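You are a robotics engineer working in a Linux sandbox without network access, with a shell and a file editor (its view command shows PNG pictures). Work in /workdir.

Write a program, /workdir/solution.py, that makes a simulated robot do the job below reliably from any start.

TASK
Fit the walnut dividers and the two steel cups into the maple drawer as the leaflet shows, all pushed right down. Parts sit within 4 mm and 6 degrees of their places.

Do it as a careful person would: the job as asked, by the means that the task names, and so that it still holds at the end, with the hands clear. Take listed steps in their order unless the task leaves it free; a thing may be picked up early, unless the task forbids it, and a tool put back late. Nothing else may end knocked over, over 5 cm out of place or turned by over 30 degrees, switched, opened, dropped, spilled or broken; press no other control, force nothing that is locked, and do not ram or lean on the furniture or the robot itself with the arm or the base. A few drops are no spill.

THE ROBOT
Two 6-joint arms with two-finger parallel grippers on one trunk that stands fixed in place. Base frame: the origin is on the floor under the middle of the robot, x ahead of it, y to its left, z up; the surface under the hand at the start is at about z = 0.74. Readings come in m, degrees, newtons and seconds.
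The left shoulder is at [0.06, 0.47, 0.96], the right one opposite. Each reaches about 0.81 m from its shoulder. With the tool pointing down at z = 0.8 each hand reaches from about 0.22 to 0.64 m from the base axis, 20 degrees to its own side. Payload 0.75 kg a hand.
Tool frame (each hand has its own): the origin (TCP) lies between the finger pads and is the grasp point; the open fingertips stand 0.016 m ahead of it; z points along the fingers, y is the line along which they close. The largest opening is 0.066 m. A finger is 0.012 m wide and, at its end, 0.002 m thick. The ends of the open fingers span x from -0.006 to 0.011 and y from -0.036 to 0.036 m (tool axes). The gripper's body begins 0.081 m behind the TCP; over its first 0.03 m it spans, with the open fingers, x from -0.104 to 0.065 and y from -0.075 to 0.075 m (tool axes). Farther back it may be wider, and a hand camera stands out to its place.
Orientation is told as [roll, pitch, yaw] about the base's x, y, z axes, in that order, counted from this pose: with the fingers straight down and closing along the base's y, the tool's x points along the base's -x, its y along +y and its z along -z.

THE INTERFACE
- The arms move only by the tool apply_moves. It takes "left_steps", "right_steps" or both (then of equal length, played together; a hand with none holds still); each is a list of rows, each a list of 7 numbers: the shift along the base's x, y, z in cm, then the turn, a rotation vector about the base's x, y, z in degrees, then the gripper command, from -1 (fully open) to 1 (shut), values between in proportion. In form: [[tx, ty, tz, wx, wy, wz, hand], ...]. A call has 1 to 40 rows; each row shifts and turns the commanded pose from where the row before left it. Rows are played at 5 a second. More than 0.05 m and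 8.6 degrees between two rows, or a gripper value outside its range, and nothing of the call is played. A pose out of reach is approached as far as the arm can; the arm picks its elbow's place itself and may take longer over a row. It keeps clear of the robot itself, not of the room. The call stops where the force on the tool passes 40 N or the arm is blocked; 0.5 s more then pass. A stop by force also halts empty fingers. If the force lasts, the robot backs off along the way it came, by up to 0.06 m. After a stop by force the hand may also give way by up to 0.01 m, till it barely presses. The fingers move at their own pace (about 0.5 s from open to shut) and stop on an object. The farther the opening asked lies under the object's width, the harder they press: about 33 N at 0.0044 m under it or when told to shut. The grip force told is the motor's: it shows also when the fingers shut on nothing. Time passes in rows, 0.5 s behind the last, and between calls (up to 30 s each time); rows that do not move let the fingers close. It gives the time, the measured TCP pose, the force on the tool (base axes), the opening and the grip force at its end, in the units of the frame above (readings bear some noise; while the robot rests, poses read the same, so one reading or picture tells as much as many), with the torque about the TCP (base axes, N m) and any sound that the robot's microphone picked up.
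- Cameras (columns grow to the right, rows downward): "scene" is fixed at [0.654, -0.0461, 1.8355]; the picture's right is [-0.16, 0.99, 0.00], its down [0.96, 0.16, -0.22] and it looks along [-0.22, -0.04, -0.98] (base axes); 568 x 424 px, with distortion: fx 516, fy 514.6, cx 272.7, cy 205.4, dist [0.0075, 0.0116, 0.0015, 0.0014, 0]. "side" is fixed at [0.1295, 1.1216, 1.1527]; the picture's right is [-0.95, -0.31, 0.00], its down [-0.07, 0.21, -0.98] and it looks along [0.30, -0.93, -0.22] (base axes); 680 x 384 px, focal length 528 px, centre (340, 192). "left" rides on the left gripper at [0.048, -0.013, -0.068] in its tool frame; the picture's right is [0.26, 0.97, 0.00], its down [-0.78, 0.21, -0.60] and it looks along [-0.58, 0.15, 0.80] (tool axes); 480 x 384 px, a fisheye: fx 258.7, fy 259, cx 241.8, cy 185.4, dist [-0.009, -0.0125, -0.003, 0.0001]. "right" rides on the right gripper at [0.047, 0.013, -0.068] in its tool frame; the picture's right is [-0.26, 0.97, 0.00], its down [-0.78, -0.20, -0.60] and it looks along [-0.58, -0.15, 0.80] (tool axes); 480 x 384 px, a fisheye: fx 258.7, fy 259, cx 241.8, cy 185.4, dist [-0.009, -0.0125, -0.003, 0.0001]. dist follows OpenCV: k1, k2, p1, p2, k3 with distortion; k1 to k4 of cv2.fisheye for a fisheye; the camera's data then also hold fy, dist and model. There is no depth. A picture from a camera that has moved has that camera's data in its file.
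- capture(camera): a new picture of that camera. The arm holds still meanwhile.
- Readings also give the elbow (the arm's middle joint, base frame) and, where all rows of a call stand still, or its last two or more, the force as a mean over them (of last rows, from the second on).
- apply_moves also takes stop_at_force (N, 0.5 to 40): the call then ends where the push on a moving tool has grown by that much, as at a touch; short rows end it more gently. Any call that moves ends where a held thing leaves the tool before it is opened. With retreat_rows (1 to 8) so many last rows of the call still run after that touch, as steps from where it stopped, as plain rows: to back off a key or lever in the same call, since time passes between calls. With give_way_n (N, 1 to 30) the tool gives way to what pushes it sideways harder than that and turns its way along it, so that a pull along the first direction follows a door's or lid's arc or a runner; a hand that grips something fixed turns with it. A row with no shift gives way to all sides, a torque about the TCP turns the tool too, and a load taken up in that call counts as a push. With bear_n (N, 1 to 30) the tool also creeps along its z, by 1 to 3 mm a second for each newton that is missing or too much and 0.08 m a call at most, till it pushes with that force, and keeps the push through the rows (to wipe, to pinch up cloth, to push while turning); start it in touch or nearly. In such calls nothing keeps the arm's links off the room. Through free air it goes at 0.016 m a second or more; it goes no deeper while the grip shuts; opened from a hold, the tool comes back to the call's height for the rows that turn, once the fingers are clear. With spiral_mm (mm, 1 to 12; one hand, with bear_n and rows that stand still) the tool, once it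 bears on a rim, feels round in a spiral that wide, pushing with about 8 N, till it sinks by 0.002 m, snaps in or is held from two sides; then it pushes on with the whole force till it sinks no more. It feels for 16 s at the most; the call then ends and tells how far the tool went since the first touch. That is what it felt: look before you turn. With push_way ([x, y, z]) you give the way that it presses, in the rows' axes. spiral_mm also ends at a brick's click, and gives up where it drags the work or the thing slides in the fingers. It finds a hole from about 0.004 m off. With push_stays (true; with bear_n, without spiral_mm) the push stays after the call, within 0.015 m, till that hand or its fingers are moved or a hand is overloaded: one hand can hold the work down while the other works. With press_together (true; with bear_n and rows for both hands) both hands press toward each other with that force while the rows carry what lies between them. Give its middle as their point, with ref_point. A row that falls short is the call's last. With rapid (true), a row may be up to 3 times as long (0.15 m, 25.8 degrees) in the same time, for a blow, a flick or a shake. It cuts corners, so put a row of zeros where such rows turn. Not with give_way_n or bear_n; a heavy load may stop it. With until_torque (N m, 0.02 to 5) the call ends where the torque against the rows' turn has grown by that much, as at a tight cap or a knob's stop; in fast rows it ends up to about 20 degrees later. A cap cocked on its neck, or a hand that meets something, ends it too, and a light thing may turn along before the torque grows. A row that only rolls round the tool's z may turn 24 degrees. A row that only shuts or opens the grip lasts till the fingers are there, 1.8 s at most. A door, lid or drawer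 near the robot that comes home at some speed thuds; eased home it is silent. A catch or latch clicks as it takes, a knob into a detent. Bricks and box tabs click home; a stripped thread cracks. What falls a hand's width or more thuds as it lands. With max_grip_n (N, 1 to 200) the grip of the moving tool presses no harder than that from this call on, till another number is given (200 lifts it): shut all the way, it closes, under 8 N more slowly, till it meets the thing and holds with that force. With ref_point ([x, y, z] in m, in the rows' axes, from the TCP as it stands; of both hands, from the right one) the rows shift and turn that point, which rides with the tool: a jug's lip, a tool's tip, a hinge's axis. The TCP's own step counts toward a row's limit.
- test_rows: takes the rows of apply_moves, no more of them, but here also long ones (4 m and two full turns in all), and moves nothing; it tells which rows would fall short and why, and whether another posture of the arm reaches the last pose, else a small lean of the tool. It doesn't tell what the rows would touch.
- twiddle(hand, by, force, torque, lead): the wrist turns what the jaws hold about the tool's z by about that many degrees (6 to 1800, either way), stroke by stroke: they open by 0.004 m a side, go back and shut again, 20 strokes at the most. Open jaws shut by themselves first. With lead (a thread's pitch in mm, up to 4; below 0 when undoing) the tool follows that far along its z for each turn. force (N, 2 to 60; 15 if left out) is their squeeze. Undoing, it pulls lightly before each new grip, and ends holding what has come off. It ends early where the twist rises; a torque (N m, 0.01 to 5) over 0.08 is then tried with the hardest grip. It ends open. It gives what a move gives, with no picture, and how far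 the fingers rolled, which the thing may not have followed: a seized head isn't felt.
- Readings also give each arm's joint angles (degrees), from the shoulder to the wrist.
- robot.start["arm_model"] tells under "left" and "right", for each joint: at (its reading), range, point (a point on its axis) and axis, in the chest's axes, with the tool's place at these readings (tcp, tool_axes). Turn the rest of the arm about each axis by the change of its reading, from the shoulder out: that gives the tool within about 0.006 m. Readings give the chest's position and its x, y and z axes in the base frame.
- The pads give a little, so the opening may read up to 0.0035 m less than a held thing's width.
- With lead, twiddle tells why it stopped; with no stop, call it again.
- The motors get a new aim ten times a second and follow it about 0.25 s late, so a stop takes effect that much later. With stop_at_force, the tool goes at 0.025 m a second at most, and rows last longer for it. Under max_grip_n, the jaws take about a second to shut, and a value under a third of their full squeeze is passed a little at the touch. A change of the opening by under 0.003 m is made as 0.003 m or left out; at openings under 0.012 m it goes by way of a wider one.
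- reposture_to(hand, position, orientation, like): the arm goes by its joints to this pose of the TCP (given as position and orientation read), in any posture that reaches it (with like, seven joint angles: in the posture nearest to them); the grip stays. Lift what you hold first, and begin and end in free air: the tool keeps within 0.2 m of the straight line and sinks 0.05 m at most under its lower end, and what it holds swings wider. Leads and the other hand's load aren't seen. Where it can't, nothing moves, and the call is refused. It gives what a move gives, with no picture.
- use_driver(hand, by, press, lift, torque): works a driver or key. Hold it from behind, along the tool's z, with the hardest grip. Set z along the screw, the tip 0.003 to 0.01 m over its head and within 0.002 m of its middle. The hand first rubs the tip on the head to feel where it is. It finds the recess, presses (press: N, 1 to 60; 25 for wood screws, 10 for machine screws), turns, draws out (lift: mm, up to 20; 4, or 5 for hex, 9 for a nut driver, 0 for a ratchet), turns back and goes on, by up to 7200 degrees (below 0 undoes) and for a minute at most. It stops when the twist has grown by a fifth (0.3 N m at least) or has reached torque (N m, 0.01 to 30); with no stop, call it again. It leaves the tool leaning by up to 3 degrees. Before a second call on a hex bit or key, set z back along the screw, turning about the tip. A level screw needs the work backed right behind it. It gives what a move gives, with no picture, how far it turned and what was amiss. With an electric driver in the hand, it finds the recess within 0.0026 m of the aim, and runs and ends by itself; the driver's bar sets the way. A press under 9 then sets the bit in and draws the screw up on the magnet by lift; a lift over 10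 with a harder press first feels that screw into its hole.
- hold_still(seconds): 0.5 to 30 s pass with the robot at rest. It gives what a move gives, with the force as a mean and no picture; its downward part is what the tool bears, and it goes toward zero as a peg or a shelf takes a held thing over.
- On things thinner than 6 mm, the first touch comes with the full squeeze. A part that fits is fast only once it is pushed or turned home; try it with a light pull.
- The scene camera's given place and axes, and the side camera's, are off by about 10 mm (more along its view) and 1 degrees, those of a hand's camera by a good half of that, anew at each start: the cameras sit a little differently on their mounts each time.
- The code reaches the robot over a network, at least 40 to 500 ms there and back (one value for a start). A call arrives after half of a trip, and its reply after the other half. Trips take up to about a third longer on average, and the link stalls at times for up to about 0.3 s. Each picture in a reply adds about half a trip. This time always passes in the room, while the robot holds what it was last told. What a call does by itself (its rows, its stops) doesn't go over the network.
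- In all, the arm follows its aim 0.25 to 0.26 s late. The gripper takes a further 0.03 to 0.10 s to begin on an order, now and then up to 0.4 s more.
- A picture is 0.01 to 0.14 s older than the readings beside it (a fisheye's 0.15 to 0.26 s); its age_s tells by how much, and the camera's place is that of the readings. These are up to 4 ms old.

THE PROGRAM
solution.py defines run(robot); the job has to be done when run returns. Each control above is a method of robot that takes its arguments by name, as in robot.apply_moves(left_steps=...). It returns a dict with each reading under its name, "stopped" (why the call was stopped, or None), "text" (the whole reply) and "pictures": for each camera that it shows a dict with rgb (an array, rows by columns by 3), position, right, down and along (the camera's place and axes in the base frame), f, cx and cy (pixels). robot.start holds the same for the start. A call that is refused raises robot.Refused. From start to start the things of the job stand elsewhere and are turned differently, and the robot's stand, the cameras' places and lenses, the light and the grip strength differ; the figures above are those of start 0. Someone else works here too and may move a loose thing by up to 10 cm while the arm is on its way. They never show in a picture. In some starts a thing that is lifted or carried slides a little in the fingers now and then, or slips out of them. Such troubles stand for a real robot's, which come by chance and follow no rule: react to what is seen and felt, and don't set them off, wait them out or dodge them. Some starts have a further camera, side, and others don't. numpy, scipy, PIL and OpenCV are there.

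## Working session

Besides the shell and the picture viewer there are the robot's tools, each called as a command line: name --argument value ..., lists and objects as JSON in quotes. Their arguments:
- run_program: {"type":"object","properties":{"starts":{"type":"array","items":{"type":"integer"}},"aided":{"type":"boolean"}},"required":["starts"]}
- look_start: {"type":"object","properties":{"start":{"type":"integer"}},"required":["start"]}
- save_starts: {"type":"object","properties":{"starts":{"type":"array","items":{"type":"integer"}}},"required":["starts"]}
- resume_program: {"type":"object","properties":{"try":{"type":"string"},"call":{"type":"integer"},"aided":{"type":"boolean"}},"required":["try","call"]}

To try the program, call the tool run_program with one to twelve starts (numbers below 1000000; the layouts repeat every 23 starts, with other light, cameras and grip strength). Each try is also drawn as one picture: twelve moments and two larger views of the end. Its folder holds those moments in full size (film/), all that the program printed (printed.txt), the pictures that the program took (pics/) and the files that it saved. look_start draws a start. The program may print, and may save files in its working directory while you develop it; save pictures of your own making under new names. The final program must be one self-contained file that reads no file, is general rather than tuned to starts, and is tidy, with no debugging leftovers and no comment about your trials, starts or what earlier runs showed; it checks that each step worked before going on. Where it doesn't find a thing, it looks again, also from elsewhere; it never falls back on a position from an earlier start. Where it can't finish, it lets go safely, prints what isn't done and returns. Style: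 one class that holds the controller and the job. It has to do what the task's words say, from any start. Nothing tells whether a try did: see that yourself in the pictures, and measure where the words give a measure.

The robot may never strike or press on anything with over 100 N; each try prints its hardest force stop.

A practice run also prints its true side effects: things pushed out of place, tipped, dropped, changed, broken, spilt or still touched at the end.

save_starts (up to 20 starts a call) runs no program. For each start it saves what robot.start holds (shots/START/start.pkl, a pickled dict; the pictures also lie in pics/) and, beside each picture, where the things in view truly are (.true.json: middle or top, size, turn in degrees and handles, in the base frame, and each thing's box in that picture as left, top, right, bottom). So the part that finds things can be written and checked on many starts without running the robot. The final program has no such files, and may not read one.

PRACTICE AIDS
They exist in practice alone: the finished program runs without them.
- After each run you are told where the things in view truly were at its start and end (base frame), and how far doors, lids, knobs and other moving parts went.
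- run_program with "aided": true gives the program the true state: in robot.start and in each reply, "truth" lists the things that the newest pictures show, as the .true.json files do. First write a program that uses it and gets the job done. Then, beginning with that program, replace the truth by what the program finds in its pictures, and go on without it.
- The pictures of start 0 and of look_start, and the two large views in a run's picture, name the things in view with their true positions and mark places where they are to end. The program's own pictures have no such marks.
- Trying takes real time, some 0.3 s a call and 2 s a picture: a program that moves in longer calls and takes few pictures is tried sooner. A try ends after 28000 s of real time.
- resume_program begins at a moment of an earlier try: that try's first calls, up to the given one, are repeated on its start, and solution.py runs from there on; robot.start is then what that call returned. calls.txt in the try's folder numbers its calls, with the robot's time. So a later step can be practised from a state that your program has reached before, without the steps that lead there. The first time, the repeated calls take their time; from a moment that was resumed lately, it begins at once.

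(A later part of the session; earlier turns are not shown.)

```bash
cd /workdir && ls && cat core.py
```

```text
core.py
fitgeo.py
kin.py
lib0.py
mont.py
pics
runs
shots
solution.py
start0
tmp
vis.py
from types import SimpleNamespace as Record

import cv2
import numpy as np
from scipy.ndimage import gaussian_filter1d
from scipy.spatial.transform import Rotation

MM = 1e-3
DEG = np.pi / 180
AIR, MAPLE, WALNUT, PAINT, STEEL = range(5)


def frame(rotation=np.eye(3), position=(0, 0, 0)):
    pose = np.eye(4)
    pose[:3, :3], pose[:3, 3] = rotation, position
    return pose


def shift(x=0.0, y=0.0, z=0.0):
    return frame(position=(x, y, z))


def turn(x=0.0, y=0.0, z=0.0):
    return frame(cv2.Rodrigues(np.array([x, y, z], float))[0])


def inverse(pose):
    return frame(pose[:3, :3].T, -pose[:3, :3].T @ pose[:3, 3])


def apply(pose, points):
    return points @ pose[:3, :3].T + pose[:3, 3]


def rotvec(rotation):
    return Rotation.from_matrix(rotation).as_rotvec()


def motion(twist, pivot):
    """The rigid motion that turns about pivot by twist[3:] and shifts it by twist[:3]."""
    return shift(*(pivot + twist[:3])) @ turn(*twist[3:]) @ shift(*-pivot)


def twist_of(move, pivot):
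    return np.r_[apply(move, pivot) - pivot, rotvec(move[:3, :3])]


def carry(pose, pivot):
    """Maps a twist in the axes of pose, about its origin, to base axes about pivot."""
    matrix = np.kron(np.eye(2), pose[:3, :3])
    matrix[:3, 3:] = np.cross(pose[:3, :3].T, pivot - pose[:3, 3]).T
    return matrix


def spread(pose, pivot, shifts, turns):
    """Covariance of a twist about pivot, from deviations in mm and degrees in the axes of pose."""
    scaled = carry(pose, pivot) * np.r_[np.ones(3) * shifts * MM, np.ones(3) * turns * DEG]
    return scaled @ scaled.T


def ramp(value, low, high):
    return np.clip((value - low) / (high - low), 0, 1)


def project(picture, points):
    """Pixels of points that are given in the camera's axes."""
    x, y, z = np.moveaxis(points, -1, 0)
    k = picture.get("dist", np.zeros(5))
    if picture.get("model") == "fisheye":
        radius = np.hypot(x, y) + 1e-12
        angle = np.minimum(np.arctan2(radius, z), 1.5)
        gain = angle * np.polyval([*k[3::-1], 1], angle ** 2) / radius
        a, b = x * gain, y * gain
    else:
        x, y = x / np.maximum(z, MM), y / np.maximum(z, MM)
        square = np.minimum(x * x + y * y, 2)
        gain = np.polyval([k[4], k[1], k[0], 1], square)
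        a = x * gain + 2 * k[2] * x * y + k[3] * (square + 2 * x * x)
        b = y * gain + k[2] * (square + 2 * y * y) + 2 * k[3] * x * y
    return np.stack([picture["f"] * a + picture["cx"],
                     picture.get("fy", picture["f"]) * b + picture["cy"]], -1)


def solid(blocks, cuts=()):
    """Boxes, edge points and edge directions of blocks minus cuts (x0, x1, y0, y1, z0, z1 in mm)."""
    boxes = np.array([*blocks, *cuts], float) * MM
    grid = [np.unique(boxes[:, 2 * a:2 * a + 2]) for a in range(3)]
    filled = np.zeros([len(g) + 1 for g in grid], bool)
    for i, box in enumerate(boxes):
        cells = [slice(*np.searchsorted(grid[a], box[2 * a:2 * a + 2]) + 1) for a in range(3)]
        filled[tuple(cells)] = i < len(blocks)
    points, ways, labels, ranks = [], [], [], []
    for a in range(3):
        b, c = (a + 1) % 3, (a + 2) % 3
        cell = filled.transpose(a, b, c)
        code = cell[:, :-1, :-1] + 2 * cell[:, 1:, :-1] + 4 * cell[:, :-1, 1:] + 8 * cell[:, 1:, 1:]
        for j, k in np.ndindex(code.shape[1:]):
            changes = np.flatnonzero(np.diff(code[:, j, k]))
            for first, last in zip(changes, changes[1:]):
                if code[first + 1, j, k] in (1, 2, 4, 8):
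                    count = max(1, round((grid[a][last] - grid[a][first]) / (1.5 * MM)))
                    line = np.zeros((count, 3))
                    line[:, a] = np.linspace(grid[a][first], grid[a][last], 2 * count + 1)[1::2]
                    line[:, b], line[:, c] = grid[b][j], grid[c][k]
                    points.append(line)
                    ways.append(np.tile(np.eye(3)[a], (count, 1)))
                    labels.append(np.full(count, len(labels)))
                    ranks.append(np.arange(count) - count // 2)
    cover, left = [], filled.copy()
    while left.any():
        low = np.argwhere(left)[0]
        high = low + 1
        for a in (2, 0, 1):
            while filled[tuple(map(slice, low, high + np.eye(3, dtype=int)[a]))].all():
                high[a] += 1
        left[tuple(map(slice, low, high))] = False
        cover.append([[grid[a][corner[a] - 1] for a in range(3)] for corner in (low, high)])
    return Record(boxes=np.array(cover), points=np.vstack(points), ways=np.vstack(ways),
                  labels=np.concatenate(labels), ranks=np.concatenate(ranks))


class Eyes:
    def surfaces(self, origin, targets, things):
        """For rays from origin through targets: distance, material, expected shade and face number of the first hit."""
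        nearest = np.full(len(targets), np.inf)
        material, shade, face = np.zeros(len(targets), int), np.zeros(len(targets)), np.zeros(len(targets))
        for number, thing in enumerate(things):
            back = inverse(thing.pose)
            start = apply(back, origin)
            way = apply(back, targets) - start
            slope = 1 / np.where(np.abs(way) < 1e-12, 1e-12, way)
            boxes = thing.shape.boxes
            enter = [(np.where(slope[:, a, None] > 0, boxes[:, 0, a], boxes[:, 1, a]) - start[a]) * slope[:, a, None] for a in range(3)]
            leave = [(np.where(slope[:, a, None] > 0, boxes[:, 1, a], boxes[:, 0, a]) - start[a]) * slope[:, a, None] for a in range(3)]
            near = np.maximum(np.maximum(*enter[:2]), enter[2])
            near[(near > np.minimum(np.minimum(*leave[:2]), leave[2])) | (near < 0)] = np.inf
            box = near.argmin(1)
            rays = np.flatnonzero(near[np.arange(len(box)), box] < nearest)
            nearest[rays] = near[rays, box[rays]]
            axis = np.argmax([e[rays, box[rays]] for e in enter], 0)
            hit = start + way[rays] * nearest[rays, None]
            face[rays] = 10 * number + 3 * axis + 1.5 + hit[np.arange(len(rays)), axis]
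            material[rays], shade[rays] = self.finish(thing, hit, np.abs(thing.pose[2, axis]) > 0.7)
        return nearest, material, shade, face

    def finish(self, thing, hit, upward):
        """Material and rough brightness of points on a thing."""
        x, y, z = np.abs(hit.T) / MM
        if thing.kind == "drawer":
            g = self.geo
            paint = hit[:, 0] / MM < -g['L'] / 2 - g['t'] + 0.01
            groove = (z < g['H'] - 0.01) & (x < g['L'] / 2 + 7) & (y < g['W'] / 2 + 7) & ((x > g['L'] / 2 + 0.01) | (y > g['W'] / 2 + 0.01))
            shade = np.where(groove, 0.4, np.where(upward, np.where(z > 20, 1.0, 0.8), 0.62))
            return np.where(paint, PAINT, MAPLE), np.where(paint, np.where(upward, 1.4, 0.9), shade)
        if thing.kind == "cup":
            return np.full(len(hit), STEEL), np.where(upward & (z > 30), 1.2, 0.4)
        groove = (y < 5.9) & (x < 150) & (thing.kind == "long")
        return np.full(len(hit), WALNUT), np.where(upward & (z > 24), 0.38, np.where(groove, 0.15, 0.21))

    @staticmethod
    def materials(colours):
        """How well colours, scaled so that lit maple has a green of 1, suit each material."""
        logs = np.log(colours + 0.025)
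        light, red, yellow = logs[..., 1], logs[..., 0] - logs[..., 1], logs[..., 1] - logs[..., 2]
        hue = red - 0.6 * yellow
        maple = ramp(yellow, 0.14, 0.27) * ramp(hue, 0.12, 0.03) * ramp(light, -1.9, -1.3)
        walnut = ramp(red, 0.15, 0.26) * ramp(hue, -0.07, 0.02) * ramp(light, -0.2, -0.55)
        paint = ramp(yellow, 0.36, 0.24) * ramp(light, -1.1, -0.7) * ramp(red, -0.09, -0.03)
        steel = ramp(yellow, 0.42, 0.28) * ramp(red, 0.3, 0.2)
        dark = ramp(light, -0.7, -1.0) * ramp(red + yellow, 0.5, 0.35)
        return np.stack([dark, maple, walnut, paint, steel])

    def outline(self, shot, bodies, others, pivot, spacing):
        """The edge points of bodies that the camera should see, and what should lie on either side of them."""
        points = np.vstack([apply(b.pose, b.shape.points) for b in bodies])
        ways = np.vstack([b.shape.ways @ b.pose[:3, :3].T for b in bodies])
        labels = np.concatenate([b.shape.labels + 1000 * i for i, b in enumerate(bodies)])
        ranks = np.concatenate([b.shape.ranks for b in bodies])
        back, origin = inverse(shot.pose), shot.pose[:3, 3]
        pixels = project(shot.picture, apply(back, points))
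        tangent = project(shot.picture, apply(back, points + 1.5 * MM * ways)) - pixels
        step = np.linalg.norm(tangent, axis=1) + 1e-9
        column, row = np.clip(np.round(pixels), 0, np.array(shot.clear.shape[::-1]) - 1).astype(int).T
        keep = shot.clear[row, column] & (step > 0.25) & (ranks % np.clip(np.round(spacing / step), 1, 50) == 0)
        things = [*bodies, *others]
        keep[keep] = self.surfaces(origin, points[keep], things)[0] > 0.998
        points, ways, labels, pixels = points[keep], ways[keep], labels[keep], pixels[keep]
        tangent = tangent[keep] / step[keep, None]
        normal = tangent[:, ::-1] * [-1, 1]
        slope = np.stack([((project(shot.picture, apply(back, points + 1e-5 * e)) - pixels) * normal).sum(1)
                          for e in np.eye(3)], 1) / 1e-5
        across = slope / (slope ** 2).sum(1)[:, None]
        probes = points + np.array([-2.6, -0.3, 0.3, 2.6])[:, None, None] * across
        _, material, shade, face = (v.reshape(4, -1) for v in self.surfaces(origin, probes.reshape(-1, 3), things))
        alone = (np.abs(face[0] - face[1]) < 1e-5) & (np.abs(face[2] - face[3]) < 1e-5)
        real = (material[0] != material[3]) | (np.abs(shade[0] - shade[3]) > 0.05)
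        real &= np.abs(face[1] - face[2]) > 1e-5
        edges = Record(points=points, pixels=pixels, tangent=tangent, normal=normal, labels=labels, alone=alone,
                       jacobian=np.c_[slope, np.cross(points - pivot, slope)],
                       material=material[::3].T, shade=shade[::3].T)
        return Record(**{name: values[real] for name, values in vars(edges).items()})

    def candidates(self, shot, edges, reach):
        """Offsets across each edge point, the strength of fitting picture edges there, and whether the point is hidden."""
        offsets = np.arange(-reach - 3, reach + 3.01, 0.5)
        places = (edges.pixels[:, None, None] + offsets[:, None, None] * edges.normal[:, None, None]
                  + np.arange(-2, 3)[:, None] * edges.tangent[:, None, None]).astype(np.float32)
        places = places.reshape(len(places), -1, 2)
        colours = cv2.remap(shot.image, places, None, cv2.INTER_LINEAR, borderMode=cv2.BORDER_REPLICATE)
        colours = colours.reshape(len(places), len(offsets), 5, 3).mean(2)
        clear = cv2.remap(shot.clear.astype(np.uint8), places[:, 2::5], None, cv2.INTER_NEAREST)
        level = gaussian_filter1d(colours.mean(2), 5, axis=1) + 0.12
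        change = np.gradient(colours, 0.5, axis=1)
        bright = change.mean(2)
        tint = np.linalg.norm(change - bright[..., None] * colours / (colours.mean(2, keepdims=True) + 0.02), axis=2)
        sign = np.sign(edges.shade[:, 1] - edges.shade[:, 0])[:, None]
        open_air = (edges.material == AIR).any(1)[:, None]
        mixed = (edges.material[:, :1] != edges.material[:, 1:])
        response = np.hypot(np.where(open_air, bright, np.maximum(sign * bright, 0)), mixed * tint)
        suits = self.materials(colours)
        rows = np.arange(len(places))
        sides = []
        for side, roll in ((0, 5), (1, -5)):
            own, other = edges.material[:, side], edges.material[:, 1 - side]
            suit = np.where((own == AIR)[:, None], 1 - 0.7 * suits[other, rows] * (other != STEEL)[:, None], suits[own, rows])
            sides.append(np.roll(0.1 + 0.9 * suit, roll, 1))
        before, after = np.roll(response, 1, 1), np.roll(response, -1, 1)
        peak = (response > before) & (response >= after) & (np.abs(offsets) <= reach) & (clear > 0)
        peak &= response > 0.6 * np.maximum(np.roll(response, 4, 1), np.roll(response, -4, 1))
        contrast = (response / level / 0.03) ** 2
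        strength = peak * contrast / (1 + contrast) * sides[0] * sides[1]
        exact = offsets + 0.25 * (before - after) / np.minimum(before - 2 * response + after, -1e-9)
        middle = len(offsets) // 2
        dark = suits[0][:, [middle - 5, middle + 5]] > 0.5
        hidden = (dark & (edges.material != AIR) & (edges.material != STEEL)).any(1)
        return offsets, strength, np.where(peak, exact, 0), hidden

    def search(self, jacobian, offsets, strength, covariance):
        """The twist that puts the most edge points on picture edges, found from many starting guesses."""
        root = np.linalg.cholesky(covariance + 1e-14 * np.eye(len(covariance)))
        moves = jacobian @ root
        products = (moves[:, :, None] * moves[:, None]).reshape(len(moves), -1)
        size, rows = len(root), np.arange(len(moves))
        tables = {}
        for blur in (5.0, 3.0, 1.8, 1.0):
            mass = gaussian_filter1d(strength, 2 * blur, axis=1, mode="constant") * 5 * blur
            pull = gaussian_filter1d(strength * offsets, 2 * blur, axis=1, mode="constant") * 5 * blur / (mass + 1e-9)
            tables[blur] = mass, pull

        def cells(guesses):
            return np.clip(np.round((guesses @ moves.T - offsets[0]) * 2), 0, len(offsets) - 1).astype(int)

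        def score(guesses, blur):
            return np.minimum(tables[blur][0][rows, cells(guesses)], 1).sum(1) - 1.5 * (guesses ** 2).sum(1)

        def settle(guesses, blurs):
            for blur in blurs:
                index = cells(guesses)
                mass, pull = (table[rows, index] for table in tables[blur])
                weight = mass / (mass + 0.25) / (3 * blur) ** 2
                normal = (weight @ products).reshape(-1, size, size) + np.eye(size)
                guesses = np.linalg.solve(normal, ((weight * pull) @ moves)[..., None])[..., 0]
            return guesses

        random = np.random.default_rng(0)
        guesses = random.normal(size=(1500, size))
        guesses = np.vstack([np.zeros(size), guesses[np.argsort(-score(guesses, 3.0))[:120]]])
        guesses = np.vstack([settle(guesses[:40], (5.0, 5.0)), guesses])
        for _ in range(3):
            guesses = settle(guesses, (3.0, 3.0, 1.8, 1.8, 1.8, 1.0, 1.0))
            best = guesses[np.argsort(-score(guesses, 1.0))[:12]]
            subsets = random.random((108, len(moves))) < np.inf
            soft = np.linalg.cholesky(np.linalg.inv(moves.T @ moves / len(moves) / 16 + np.eye(size)))
            guesses = np.vstack([best, np.repeat(best, 9, 0) + random.normal(size=(108, size)) @ soft.T])
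        return root @ best[0]

    def track(self, shot, bodies, others, covariance, pivot):
        """Fits the edges of bodies, as one rigid group, to a picture.

        Gives the motion that the group needs, what the picture alone tells about
        it (information and gradient) and the share of its edges that was found."""
        move = np.eye(4)
        result = Record(move=move, information=np.zeros((6, 6)), evidence=np.zeros(6), share=0.0, count=0)
        prior = np.linalg.inv(covariance)
        for stage in ("wide", "near", 2.5, 1.5, 1.5):
            moved = [Record(**{**vars(b), "pose": move @ b.pose}) for b in bodies]
            edges = self.outline(shot, moved, others, pivot, 7 if isinstance(stage, str) else 4.5)
            if len(edges.pixels) < 8:
                return result
            if isinstance(stage, str):
                scope = covariance if stage == "wide" else np.linalg.inv(
                    prior + edges.jacobian.T @ edges.jacobian / len(edges.pixels) / 25)
                deviation = np.sqrt(((edges.jacobian @ scope) * edges.jacobian).sum(1))
                reach = int(np.clip(2.5 * np.percentile(deviation, 80) + 2, 4, 45))
                offsets, strength, _, _ = self.candidates(shot, edges, reach)
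                move = motion(self.search(edges.jacobian, offsets, strength, scope), pivot) @ move
                continue
            offsets, strength, exact, hidden = self.candidates(shot, edges, 3)
            choice = (strength * np.exp(-0.5 * (exact / stage) ** 2)).argmax(1)
            found, offset = (v[np.arange(len(choice)), choice] for v in (strength, exact))
            _, edge, crowd = np.unique(edges.labels, return_inverse=True, return_counts=True)
            trust = found ** 2 * np.where(edges.alone, 1, 0.15) / (1 + crowd[edge] / 12) / 0.45 ** 2
            so_far, step = twist_of(move, pivot), np.zeros(6)
            for _ in range(4):
                miss = offset - edges.jacobian @ step
                weighted = edges.jacobian.T * trust / (1 + (miss / (0.45 * stage)) ** 2) ** 2
                information = weighted @ edges.jacobian
                step = np.linalg.solve(information + prior, weighted @ offset - prior @ so_far)
            move = motion(step, pivot) @ move
        hit = (found > 0.25) & (np.abs(miss) < 1.0)
        return Record(move=move, information=information, evidence=weighted @ offset + information @ so_far,
                      share=hit.sum() / max((hit | ~hidden).sum(), 1), count=int(hit.sum()),
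                      edges=edges, hit=hit, miss=miss, hidden=hidden)

    def finger_mask(self, picture, mount, gap):
        """Which pixels of a hand camera are free of its fingers and of the lens's rim."""
        height, width = picture["rgb"].shape[:2]
        clear = np.zeros((height, width), np.uint8)
        cv2.circle(clear, (round(picture["cx"]), round(picture["cy"])), round(1.02 * picture["f"]), 1, -1)
        blade = [(6.5, 1.1, 16), (6.5, 0, 16), (-2.4, 0, 14.4), (17, 23, -36), (17, 6, -36), (-26, 6, -45), (-26, 23, -45)]
        knuckle = [(17 + 9 * np.cos(a), y, -51 + 9 * np.sin(a)) for a in np.arange(12) * np.pi / 6 for y in (6, 25)]
        root = [(x, y, z) for x in (-27, 14) for y in (6, 25) for z in (-45, -85)]
        for hull in map(np.array, (blade, knuckle, root)):
            dense = (hull[:, None, None] + (hull - hull[:, None])[:, :, None] * np.linspace(0, 1, 5)[:, None]).reshape(-1, 3)
            for side in (-1, 1):
                pixels = project(picture, apply(inverse(mount), (dense * MM + [0, gap / 2, 0]) * [1, side, 1]))
                cv2.fillConvexPoly(clear, cv2.convexHull(np.round(pixels).astype(np.int32)), 0)
        return cv2.erode(clear, np.ones((9, 9), np.uint8), borderValue=0) > 0

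    def fingertip_offset(self, picture, mount, gap, lines):
        """The shift of a hand camera, in tool axes, that lays the modelled finger edges on the dark ones in its picture."""
        light = np.log(cv2.GaussianBlur(picture["rgb"].astype(np.float32), (0, 0), 0.8).mean(2) + 10)
        ends = (np.array(lines) * MM + [0, gap / 2, 0])[None] * np.array([[1, 1, 1], [1, -1, 1]])[:, None, None]
        ends = ends.reshape(-1, 2, 3)
        way = np.repeat(ends[:, 1] - ends[:, 0], 16, 0)
        points = np.repeat(ends[:, 0], 16, 0) + way * np.tile(np.linspace(0, 1, 16), len(ends))[:, None]
        inward = np.repeat(np.repeat(ends.reshape(2, -1, 3).mean(1), len(lines), 0), 16, 0)
        offset = np.zeros(3)
        for reach, deviation in ((40, 5 * MM), (8, 1.5 * MM), (4, 0.5 * MM)):
            back = inverse(shift(*offset) @ mount)
            pixels = project(picture, apply(back, points))
            normal = (project(picture, apply(back, points + 0.01 * way)) - pixels)[:, ::-1] * [-1, 1]
            normal *= np.sign((normal * (pixels - project(picture, apply(back, inward)))).sum(1))[:, None] / np.linalg.norm(normal, axis=1)[:, None]
            jacobian = np.stack([((project(picture, apply(back, points - 1e-5 * e)) - pixels) * normal).sum(1) for e in np.eye(3)], 1) / 1e-5
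            offsets = np.arange(-reach - 4, reach + 4.01, 0.5)
            profile = cv2.remap(light, (pixels[:, None] + offsets[:, None] * normal[:, None]).astype(np.float32), None,
                                cv2.INTER_LINEAR, borderMode=cv2.BORDER_REPLICATE)
            rise = np.gradient(np.exp(profile), axis=1)
            peak = (rise > np.roll(rise, 1, 1)) & (rise >= np.roll(rise, -1, 1)) & (np.abs(offsets) <= reach)
            strength = peak * ramp(np.roll(profile, -5, 1) - np.roll(profile, 5, 1), 0.1, 0.6) * ramp(np.roll(profile, 6, 1), np.log(90), np.log(60))
            step = self.search(jacobian, offsets, strength, np.eye(3) * deviation ** 2)
            offset += step
        near = np.abs(offsets - (jacobian @ step)[:, None]) <= 1.5
        self.dbg = (pixels + normal * offsets[(strength * (np.abs(offsets) < 4)).argmax(1)][:, None], normal, (strength * (np.abs(offsets) < 4)).max(1))
        return offset, ((strength * near).max(1) > 0.3).mean()
```

```bash
cd /workdir && cat lib0.py kin.py vis.py && cat solution.py | tail -60
```

```text
import numpy as np, pickle
from scipy.spatial.transform import Rotation as Rot
R0=np.diag([-1.,1,-1])
def rpy2R(o): return Rot.from_euler('xyz',o,degrees=True).as_matrix()@R0
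class C:
    def __init__(s,robot):
        s.r=robot; s.last=robot.start; s.log=[]
        s.cmd={h:(np.array(robot.start[h+'_position']),rpy2R(robot.start[h+'_orientation'])) for h in('left','right')}
        s.g={'left':-1,'right':-1}
    def pose(s,h): return np.array(s.last[h+'_position']),rpy2R(s.last[h+'_orientation'])
    def rows(s,h,p,R,g=None,step=0.04,astep=8):
        p0,Ra=s.cmd[h]
        d=np.array(p)-p0; w=Rot.from_matrix(R@Ra.T).as_rotvec(degrees=True)
        n=int(max(1,np.ceil(np.linalg.norm(d)/step),np.ceil(np.linalg.norm(w)/astep)))
        if g is not None: s.g[h]=g
        s.cmd[h]=(np.array(p,float),R)
        return [[*(d/n*100),*(w/n),s.g[h]] for _ in range(n)]
    def go(s,h,p,rpy,g=None,step=0.04,pad=0,**k):
        rows=s.rows(h,p,rpy2R(rpy),g,step)+[[0]*6+[s.g[h]]]*pad
        s.last=s.r.apply_moves(**{h+'_steps':[[float(x) for x in r] for r in rows]},**k)
        p1,R1=s.pose(h)
        print('go',h,np.round(p,4),rpy,'err',np.round((p1-p)*1000,1),np.round(Rot.from_matrix(R1@rpy2R(rpy).T).as_rotvec(degrees=True),1),s.last[h+'_wrist_force'],s.last['stopped'],s.last['time'],s.last[h+'_joint angles'],s.last[h+'_finger_gap'])
        s.log.append(('go',h,s.cmd[h],{k:v for k,v in s.last.items() if k!='pictures'}))
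        return s.last
    def cap(s,c):
        r=s.r.capture(camera=c)
        s.log.append(('cap',c,r['pictures'][c],{k:v for k,v in s.last.items() if k!='pictures'},r.get('truth')))
    def save(s): pickle.dump(s.log,open('log.pkl','wb'))
import numpy as np
from vis import T,Rv,inv,Rot
class Arm:
    def __init__(s,m,chest):
        k=[0,1,3,4,5,6]
        s.at=np.radians(np.array(m['at'])[k]); s.rng=np.radians(np.array(m['range'])[k])
        s.pt=np.array(m['point'])[k]+chest; ax=np.array(m['axis'])[k]; s.ax=ax/np.linalg.norm(ax,axis=1)[:,None]
        U,_,V=np.linalg.svd(np.array(m['tool_axes']).T); s.M=T(U@V,np.array(m['tcp'])+chest)
    def fk(s,q,jac=False):
        M=np.eye(4); J=[]
        for a,p,d in zip(s.ax,s.pt,q-s.at):
            J.append((M[:3,:3]@a,M[:3,:3]@p+M[:3,3])); R=Rv(a*d); M=M@T(R,p-R@p)
        M=M@s.M
        if not jac: return M
        return M,np.array([np.r_[np.cross(a,M[:3,3]-p),a] for a,p in J]).T
    def ik(s,G,q):
        q=q.copy()
        for _ in range(40):
            M,J=s.fk(q,True); e=np.r_[G[:3,3]-M[:3,3],Rot.from_matrix(G[:3,:3]@M[:3,:3].T).as_rotvec()]
            if np.abs(e).max()<1e-7: break
            d=np.linalg.solve(J.T@J+1e-6*np.eye(6),J.T@e); q+=d*min(1,.3/np.abs(d).max())
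        return q
import numpy as np, cv2
from scipy.spatial.transform import Rotation as Rot
def T(R=np.eye(3),p=(0,0,0)):
    M=np.eye(4); M[:3,:3]=R; M[:3,3]=p; return M
def Rv(w): return Rot.from_rotvec(w).as_matrix()
def Rz(deg): return Rv([0,0,np.radians(deg)])
def inv(M): return T(M[:3,:3].T,-M[:3,:3].T@M[:3,3])
def tf(M,P): return P@M[:3,:3].T+M[:3,3]
def exp6(x): return T(Rv(x[3:6]),x[:3])
def camT(pic):
    R=np.array([pic['right'],pic['down'],pic['along']],float).T
    U,_,V=np.linalg.svd(R); return T(U@V,pic['position'])
def project(pic,P):
    x,y,z=P[...,0],P[...,1],P[...,2]
    k=pic.get('dist',np.zeros(5))
    if pic.get('model')=='fisheye':
        r=np.hypot(x,y)+1e-12; t=np.minimum(np.arctan2(r,z),1.5); t2=t*t
        s=t*(1+t2*(k[0]+t2*(k[1]+t2*(k[2]+t2*k[3]))))/r
        a,b=x*s,y*s
    else:
        z=np.maximum(z,1e-3); x=x/z; y=y/z; r2=np.minimum(x*x+y*y,2)
        s=1+r2*(k[0]+r2*(k[1]+r2*k[4]))
        a=x*s+2*k[2]*x*y+k[3]*(r2+2*x*x); b=y*s+k[2]*(r2+2*y*y)+2*k[3]*x*y
    return np.stack([pic['f']*a+pic['cx'],pic.get('fy',pic['f'])*b+pic['cy']],-1)
def rays(pic,uv):
    uv=np.asarray(uv,float)
    a=(uv[...,0]-pic['cx'])/pic['f']; b=(uv[...,1]-pic['cy'])/pic.get('fy',pic['f'])
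    k=pic.get('dist',np.zeros(5))
    if pic.get('model')=='fisheye':
        d=np.hypot(a,b)+1e-12; t=d.copy()
        for _ in range(6):
            t2=t*t; t=d/(1+t2*(k[0]+t2*(k[1]+t2*(k[2]+t2*k[3]))))
        return np.stack([a/d*np.sin(t),b/d*np.sin(t),np.cos(t)],-1)
    x,y=a.copy(),b.copy()
    for _ in range(6):
        r2=x*x+y*y; s=1+r2*(k[0]+r2*(k[1]+r2*k[4]))
        x,y=(a-2*k[2]*x*y-k[3]*(r2+2*x*x))/s,(b-k[2]*(r2+2*y*y)-2*k[3]*x*y)/s
    v=np.stack([x,y,np.ones_like(x)],-1); return v/np.linalg.norm(v,axis=-1,keepdims=True)
def solid(add,cut=()):
    """boxes are (x0,x1,y0,y1,z0,z1). returns crease edges and covering boxes"""
    allb=np.round(np.array(list(add)+list(cut),float),7)
    g=[np.unique(allb[:,2*a:2*a+2]) for a in range(3)]
    occ=np.zeros([len(x)+1 for x in g],bool)
    for i,b in enumerate(allb):
        occ[tuple(slice(np.searchsorted(g[a],b[2*a])+1,np.searchsorted(g[a],b[2*a+1])+1) for a in range(3))]=i<len(add)
    E=[]
    for a in range(3):
        b,c=(a+1)%3,(a+2)%3
        o=occ.transpose(a,b,c)
        code=o[:,:-1,:-1]*1+o[:,1:,:-1]*2+o[:,:-1,1:]*4+o[:,1:,1:]*8
        for j in range(len(g[b])):
            for k in range(len(g[c])):
                line=code[:,j,k]; ch=np.flatnonzero(np.diff(line))
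                for i0,i1 in zip(ch[:-1],ch[1:]):
                    v=int(line[i0+1]); convex=v in(1,2,4,8)
                    if not convex and 15-v not in(1,2,4,8): continue
                    q=v if convex else 15-v; sg=-1 if convex else 1
                    p0=np.zeros(3);p0[[a,b,c]]=g[a][i0],g[b][j],g[c][k]; p1=p0.copy();p1[a]=g[a][i1]
                    n1=np.zeros(3);n2=np.zeros(3); n1[b]=sg*(1 if q in(2,8) else -1); n2[c]=sg*(1 if q in(4,8) else -1)
                    E.append(np.r_[p0,p1,n1,n2,convex])
    B=[]; left=occ.copy()
    while left.any():
        lo=np.argwhere(left)[0]; hi=lo+1
        for a in (2,0,1):
            while True:
                h=hi.copy();h[a]+=1
                if occ[lo[0]:h[0],lo[1]:h[1],lo[2]:h[2]].all(): hi=h
                else: break
        left[lo[0]:hi[0],lo[1]:hi[1],lo[2]:hi[2]]=False
        B.append([[g[a][lo[a]-1] for a in range(3)],[g[a][hi[a]-1] for a in range(3)]])
    return np.array(E),np.array(B)
def cast(o,D,B):
    """first hit distance (in units of D) of rays o+tD on boxes B; and hit face axis"""
    iD=1/np.where(np.abs(D)<1e-12,1e-12,D)
    t0=(B[None,:,0]-o)*iD[:,None]; t1=(B[None,:,1]-o)*iD[:,None]
    lo=np.minimum(t0,t1); near=lo.max(2); far=np.maximum(t0,t1).min(2)
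    near=np.where((near<far)&(near>0),near,np.inf)
    k=near.argmin(1); i=np.arange(len(D))
    return near[i,k],lo[i,k].argmax(1)
GEO=dict(L=.300,W=.220,t=.012,H=.066,zf=.008,d=.005,wl=.014,v1=-.049,v2=.018,wc=.009,u1=.0905,u2=.030,ft=.018,fw=.274,fh=.100,dc=.005,
         lu1=.0905,lu2=.030,ln=.009,lg=.009,ld=.003,lnd=.026,cv1=-.049,cv2=.018,cn=.014,cnd=.026)
def drawer(g):
    L,W,t,H=g['L']/2,g['W']/2,g['t'],g['H']
    add=[(-L-t,L+t,-W-t,W+t,0,H),(-L-t-g['ft'],-L-t,-g['fw']/2,g['fw']/2,0,g['fh'])]
    cut=[(-L,L,-W,W,g['zf'],H)]
    cut+=[(-L-g['d'],L+g['d'],v-g['wl']/2,v+g['wl']/2,g['zf'],H) for v in(g['v1'],g['v2'])]
    cut+=[(u-g['wc']/2,u+g['wc']/2,-W-g['dc'],W+g['dc'],g['zf'],H) for u in(-g['u1'],-g['u2'],g['u2'],g['u1'])]
    return solid(add,cut)
def longd(g):
    cut=[(u-g['ln']/2,u+g['ln']/2,-.006,.006,.025-g['lnd'],.025) for u in(-g['lu1'],g['lu1'])]
    for u in(-g['lu2'],g['lu2']): cut+=[(u-g['lg']/2,u+g['lg']/2,-.006,-.006+g['ld'],-.025,.025),(u-g['lg']/2,u+g['lg']/2,.006-g['ld'],.006,-.025,.025)]
    return solid([(-.154,.154,-.006,.006,-.025,.025)],cut)
def crossd(g):
    return solid([(-.114,.114,-.0035,.0035,-.025,.025)],[(v-g['cn']/2,v+g['cn']/2,-.0035,.0035,-.025,-.025+g['cnd']) for v in(g['cv1'],g['cv2'])])
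def plain(l): return solid([(-l/2,l/2,-.0035,.0035,-.025,.025)])
def samples(E,step):
    n=np.maximum(1,np.round(np.linalg.norm(E[:,3:6]-E[:,:3],axis=1)/step).astype(int))
    idx=np.repeat(np.arange(len(E)),n); fr=np.concatenate([(np.arange(k)+.5)/k for k in n])
    return idx,fr
def pts(E,idx,fr): return E[idx,:3]+(E[idx,3:6]-E[idx,:3])*fr[:,None]
def visible(Pw,cam,objs):
    ok=np.ones(len(Pw),bool)
    for (E,B),M in objs:
        Mi=inv(M); o=tf(Mi,cam[:3,3]); D=tf(Mi,Pw)-o
        ok&=cast(o,D,B+np.array([[2e-5],[-2e-5]]))[0]>1-1e-4
    return ok
def overlay(pic,cam,objs,s=2,rot=True,img=None):
    im=cv2.resize(pic['rgb'][:,:,::-1],None,fx=s,fy=s,interpolation=cv2.INTER_CUBIC)
    im=(255*(im/255.)**0.75).astype(np.uint8)
    for (E,B),M in objs:
        Pw=tf(M,pts(E,*samples(E,.0015))); Pw=Pw[visible(Pw,cam,objs)]
        uv=(project(pic,tf(inv(cam),Pw))+.5)*s-.5
        for u,v in np.round(uv).astype(int):
            if 0<=u<im.shape[1] and 0<=v<im.shape[0]: im[v,u]=(0,255,0) 
    return im[::-1,::-1].copy() if rot and pic.get('model')=='fisheye' else im
import numpy as np, pickle
from scipy.spatial.transform import Rotation as Rot
R0=np.diag([-1.,1,-1])
def rpy2R(o): return Rot.from_euler('xyz',o,degrees=True).as_matrix()@R0
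class C:
    def __init__(s,robot):
        s.r=robot; s.last=robot.start; s.log=[]
        s.cmd={h:(np.array(robot.start[h+'_position']),rpy2R(robot.start[h+'_orientation'])) for h in('left','right')}
        s.g={'left':-1,'right':-1}
    def pose(s,h): return np.array(s.last[h+'_position']),rpy2R(s.last[h+'_orientation'])
    def rows(s,h,p,R,g=None,step=0.04,astep=8):
        p0,Ra=s.cmd[h]
        d=np.array(p)-p0; w=Rot.from_matrix(R@Ra.T).as_rotvec(degrees=True)
        n=int(max(1,np.ceil(np.linalg.norm(d)/step),np.ceil(np.linalg.norm(w)/astep)))
        if g is not None: s.g[h]=g
        s.cmd[h]=(np.array(p,float),R)
        return [[*(d/n*100),*(w/n),s.g[h]] for _ in range(n)]
    def go(s,h,p,rpy,g=None,step=0.04,pad=0,**k):
        rows=s.rows(h,p,rpy2R(rpy),g,step)+[[0]*6+[s.g[h]]]*pad
        s.last=s.r.apply_moves(**{h+'_steps':[[float(x) for x in r] for r in rows]},**k)
        p1,R1=s.pose(h)
        print('go',h,np.round(p,4),rpy,'err',np.round((p1-p)*1000,1),np.round(Rot.from_matrix(R1@rpy2R(rpy).T).as_rotvec(degrees=True),1),s.last[h+'_wrist_force'],s.last['stopped'],s.last['time'],s.last[h+'_joint angles'],s.last[h+'_finger_gap'])
        s.log.append(('go',h,s.cmd[h],{k:v for k,v in s.last.items() if k!='pictures'}))
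        return s.last
    def cap(s,c):
        r=s.r.capture(camera=c)
        s.log.append(('cap',c,r['pictures'][c],{k:v for k,v in s.last.items() if k!='pictures'},r.get('truth')))
    def save(s): pickle.dump(s.log,open('log.pkl','wb'))
def run(robot):
    c=C(robot)
    L,R='left','right'
    def v(h,p,o,g=None,cam=None):
        c.go(h,p,o,g,pad=2); c.cap(cam or h)
    c.go(L,[0.38,0.2,1.02],[0,0,0],-0.0)
    c.go(R,[0.38,-0.2,1.0],[0,0,0])
    c.go(R,[0.38,-0.04,1.0],[0,-45,90])
    v(L,[0.38,0.12,0.98],[0,0,0],0.0,R)
    v(L,[0.38,0.12,0.98],[0,0,-90],0.0,R)
    v(L,[0.38,0.12,0.98],[0,0,90],0.0,R)
    v(L,[0.38,0.12,0.98],[0,0,90],0.8,R)
    c.go(R,[0.38,-0.1,0.98],[0,-40,90],0.8)
    for yaw,pitch in((-90,-40),):
        c.go(L,[0.38,0.1,0.98],[0,0,0],0.)
        c.go(L,[0.38,0.1,0.98],[0,pitch,yaw],0.)
        c.go(R,[0.38,-0.015,0.98],[0,-40,90],0.8)
        rows=[[0,-1,0,0,0,0,0.]]*13
        print(robot.test_rows(left_steps=rows)['text'])
        v(L,[0.38,0.035,0.98],[0,pitch,yaw],0.)
        v(L,[0.38,0.015,0.98],[0,pitch,yaw],0.)
        c.cap('side'); c.cap('scene')
    c.save()
```

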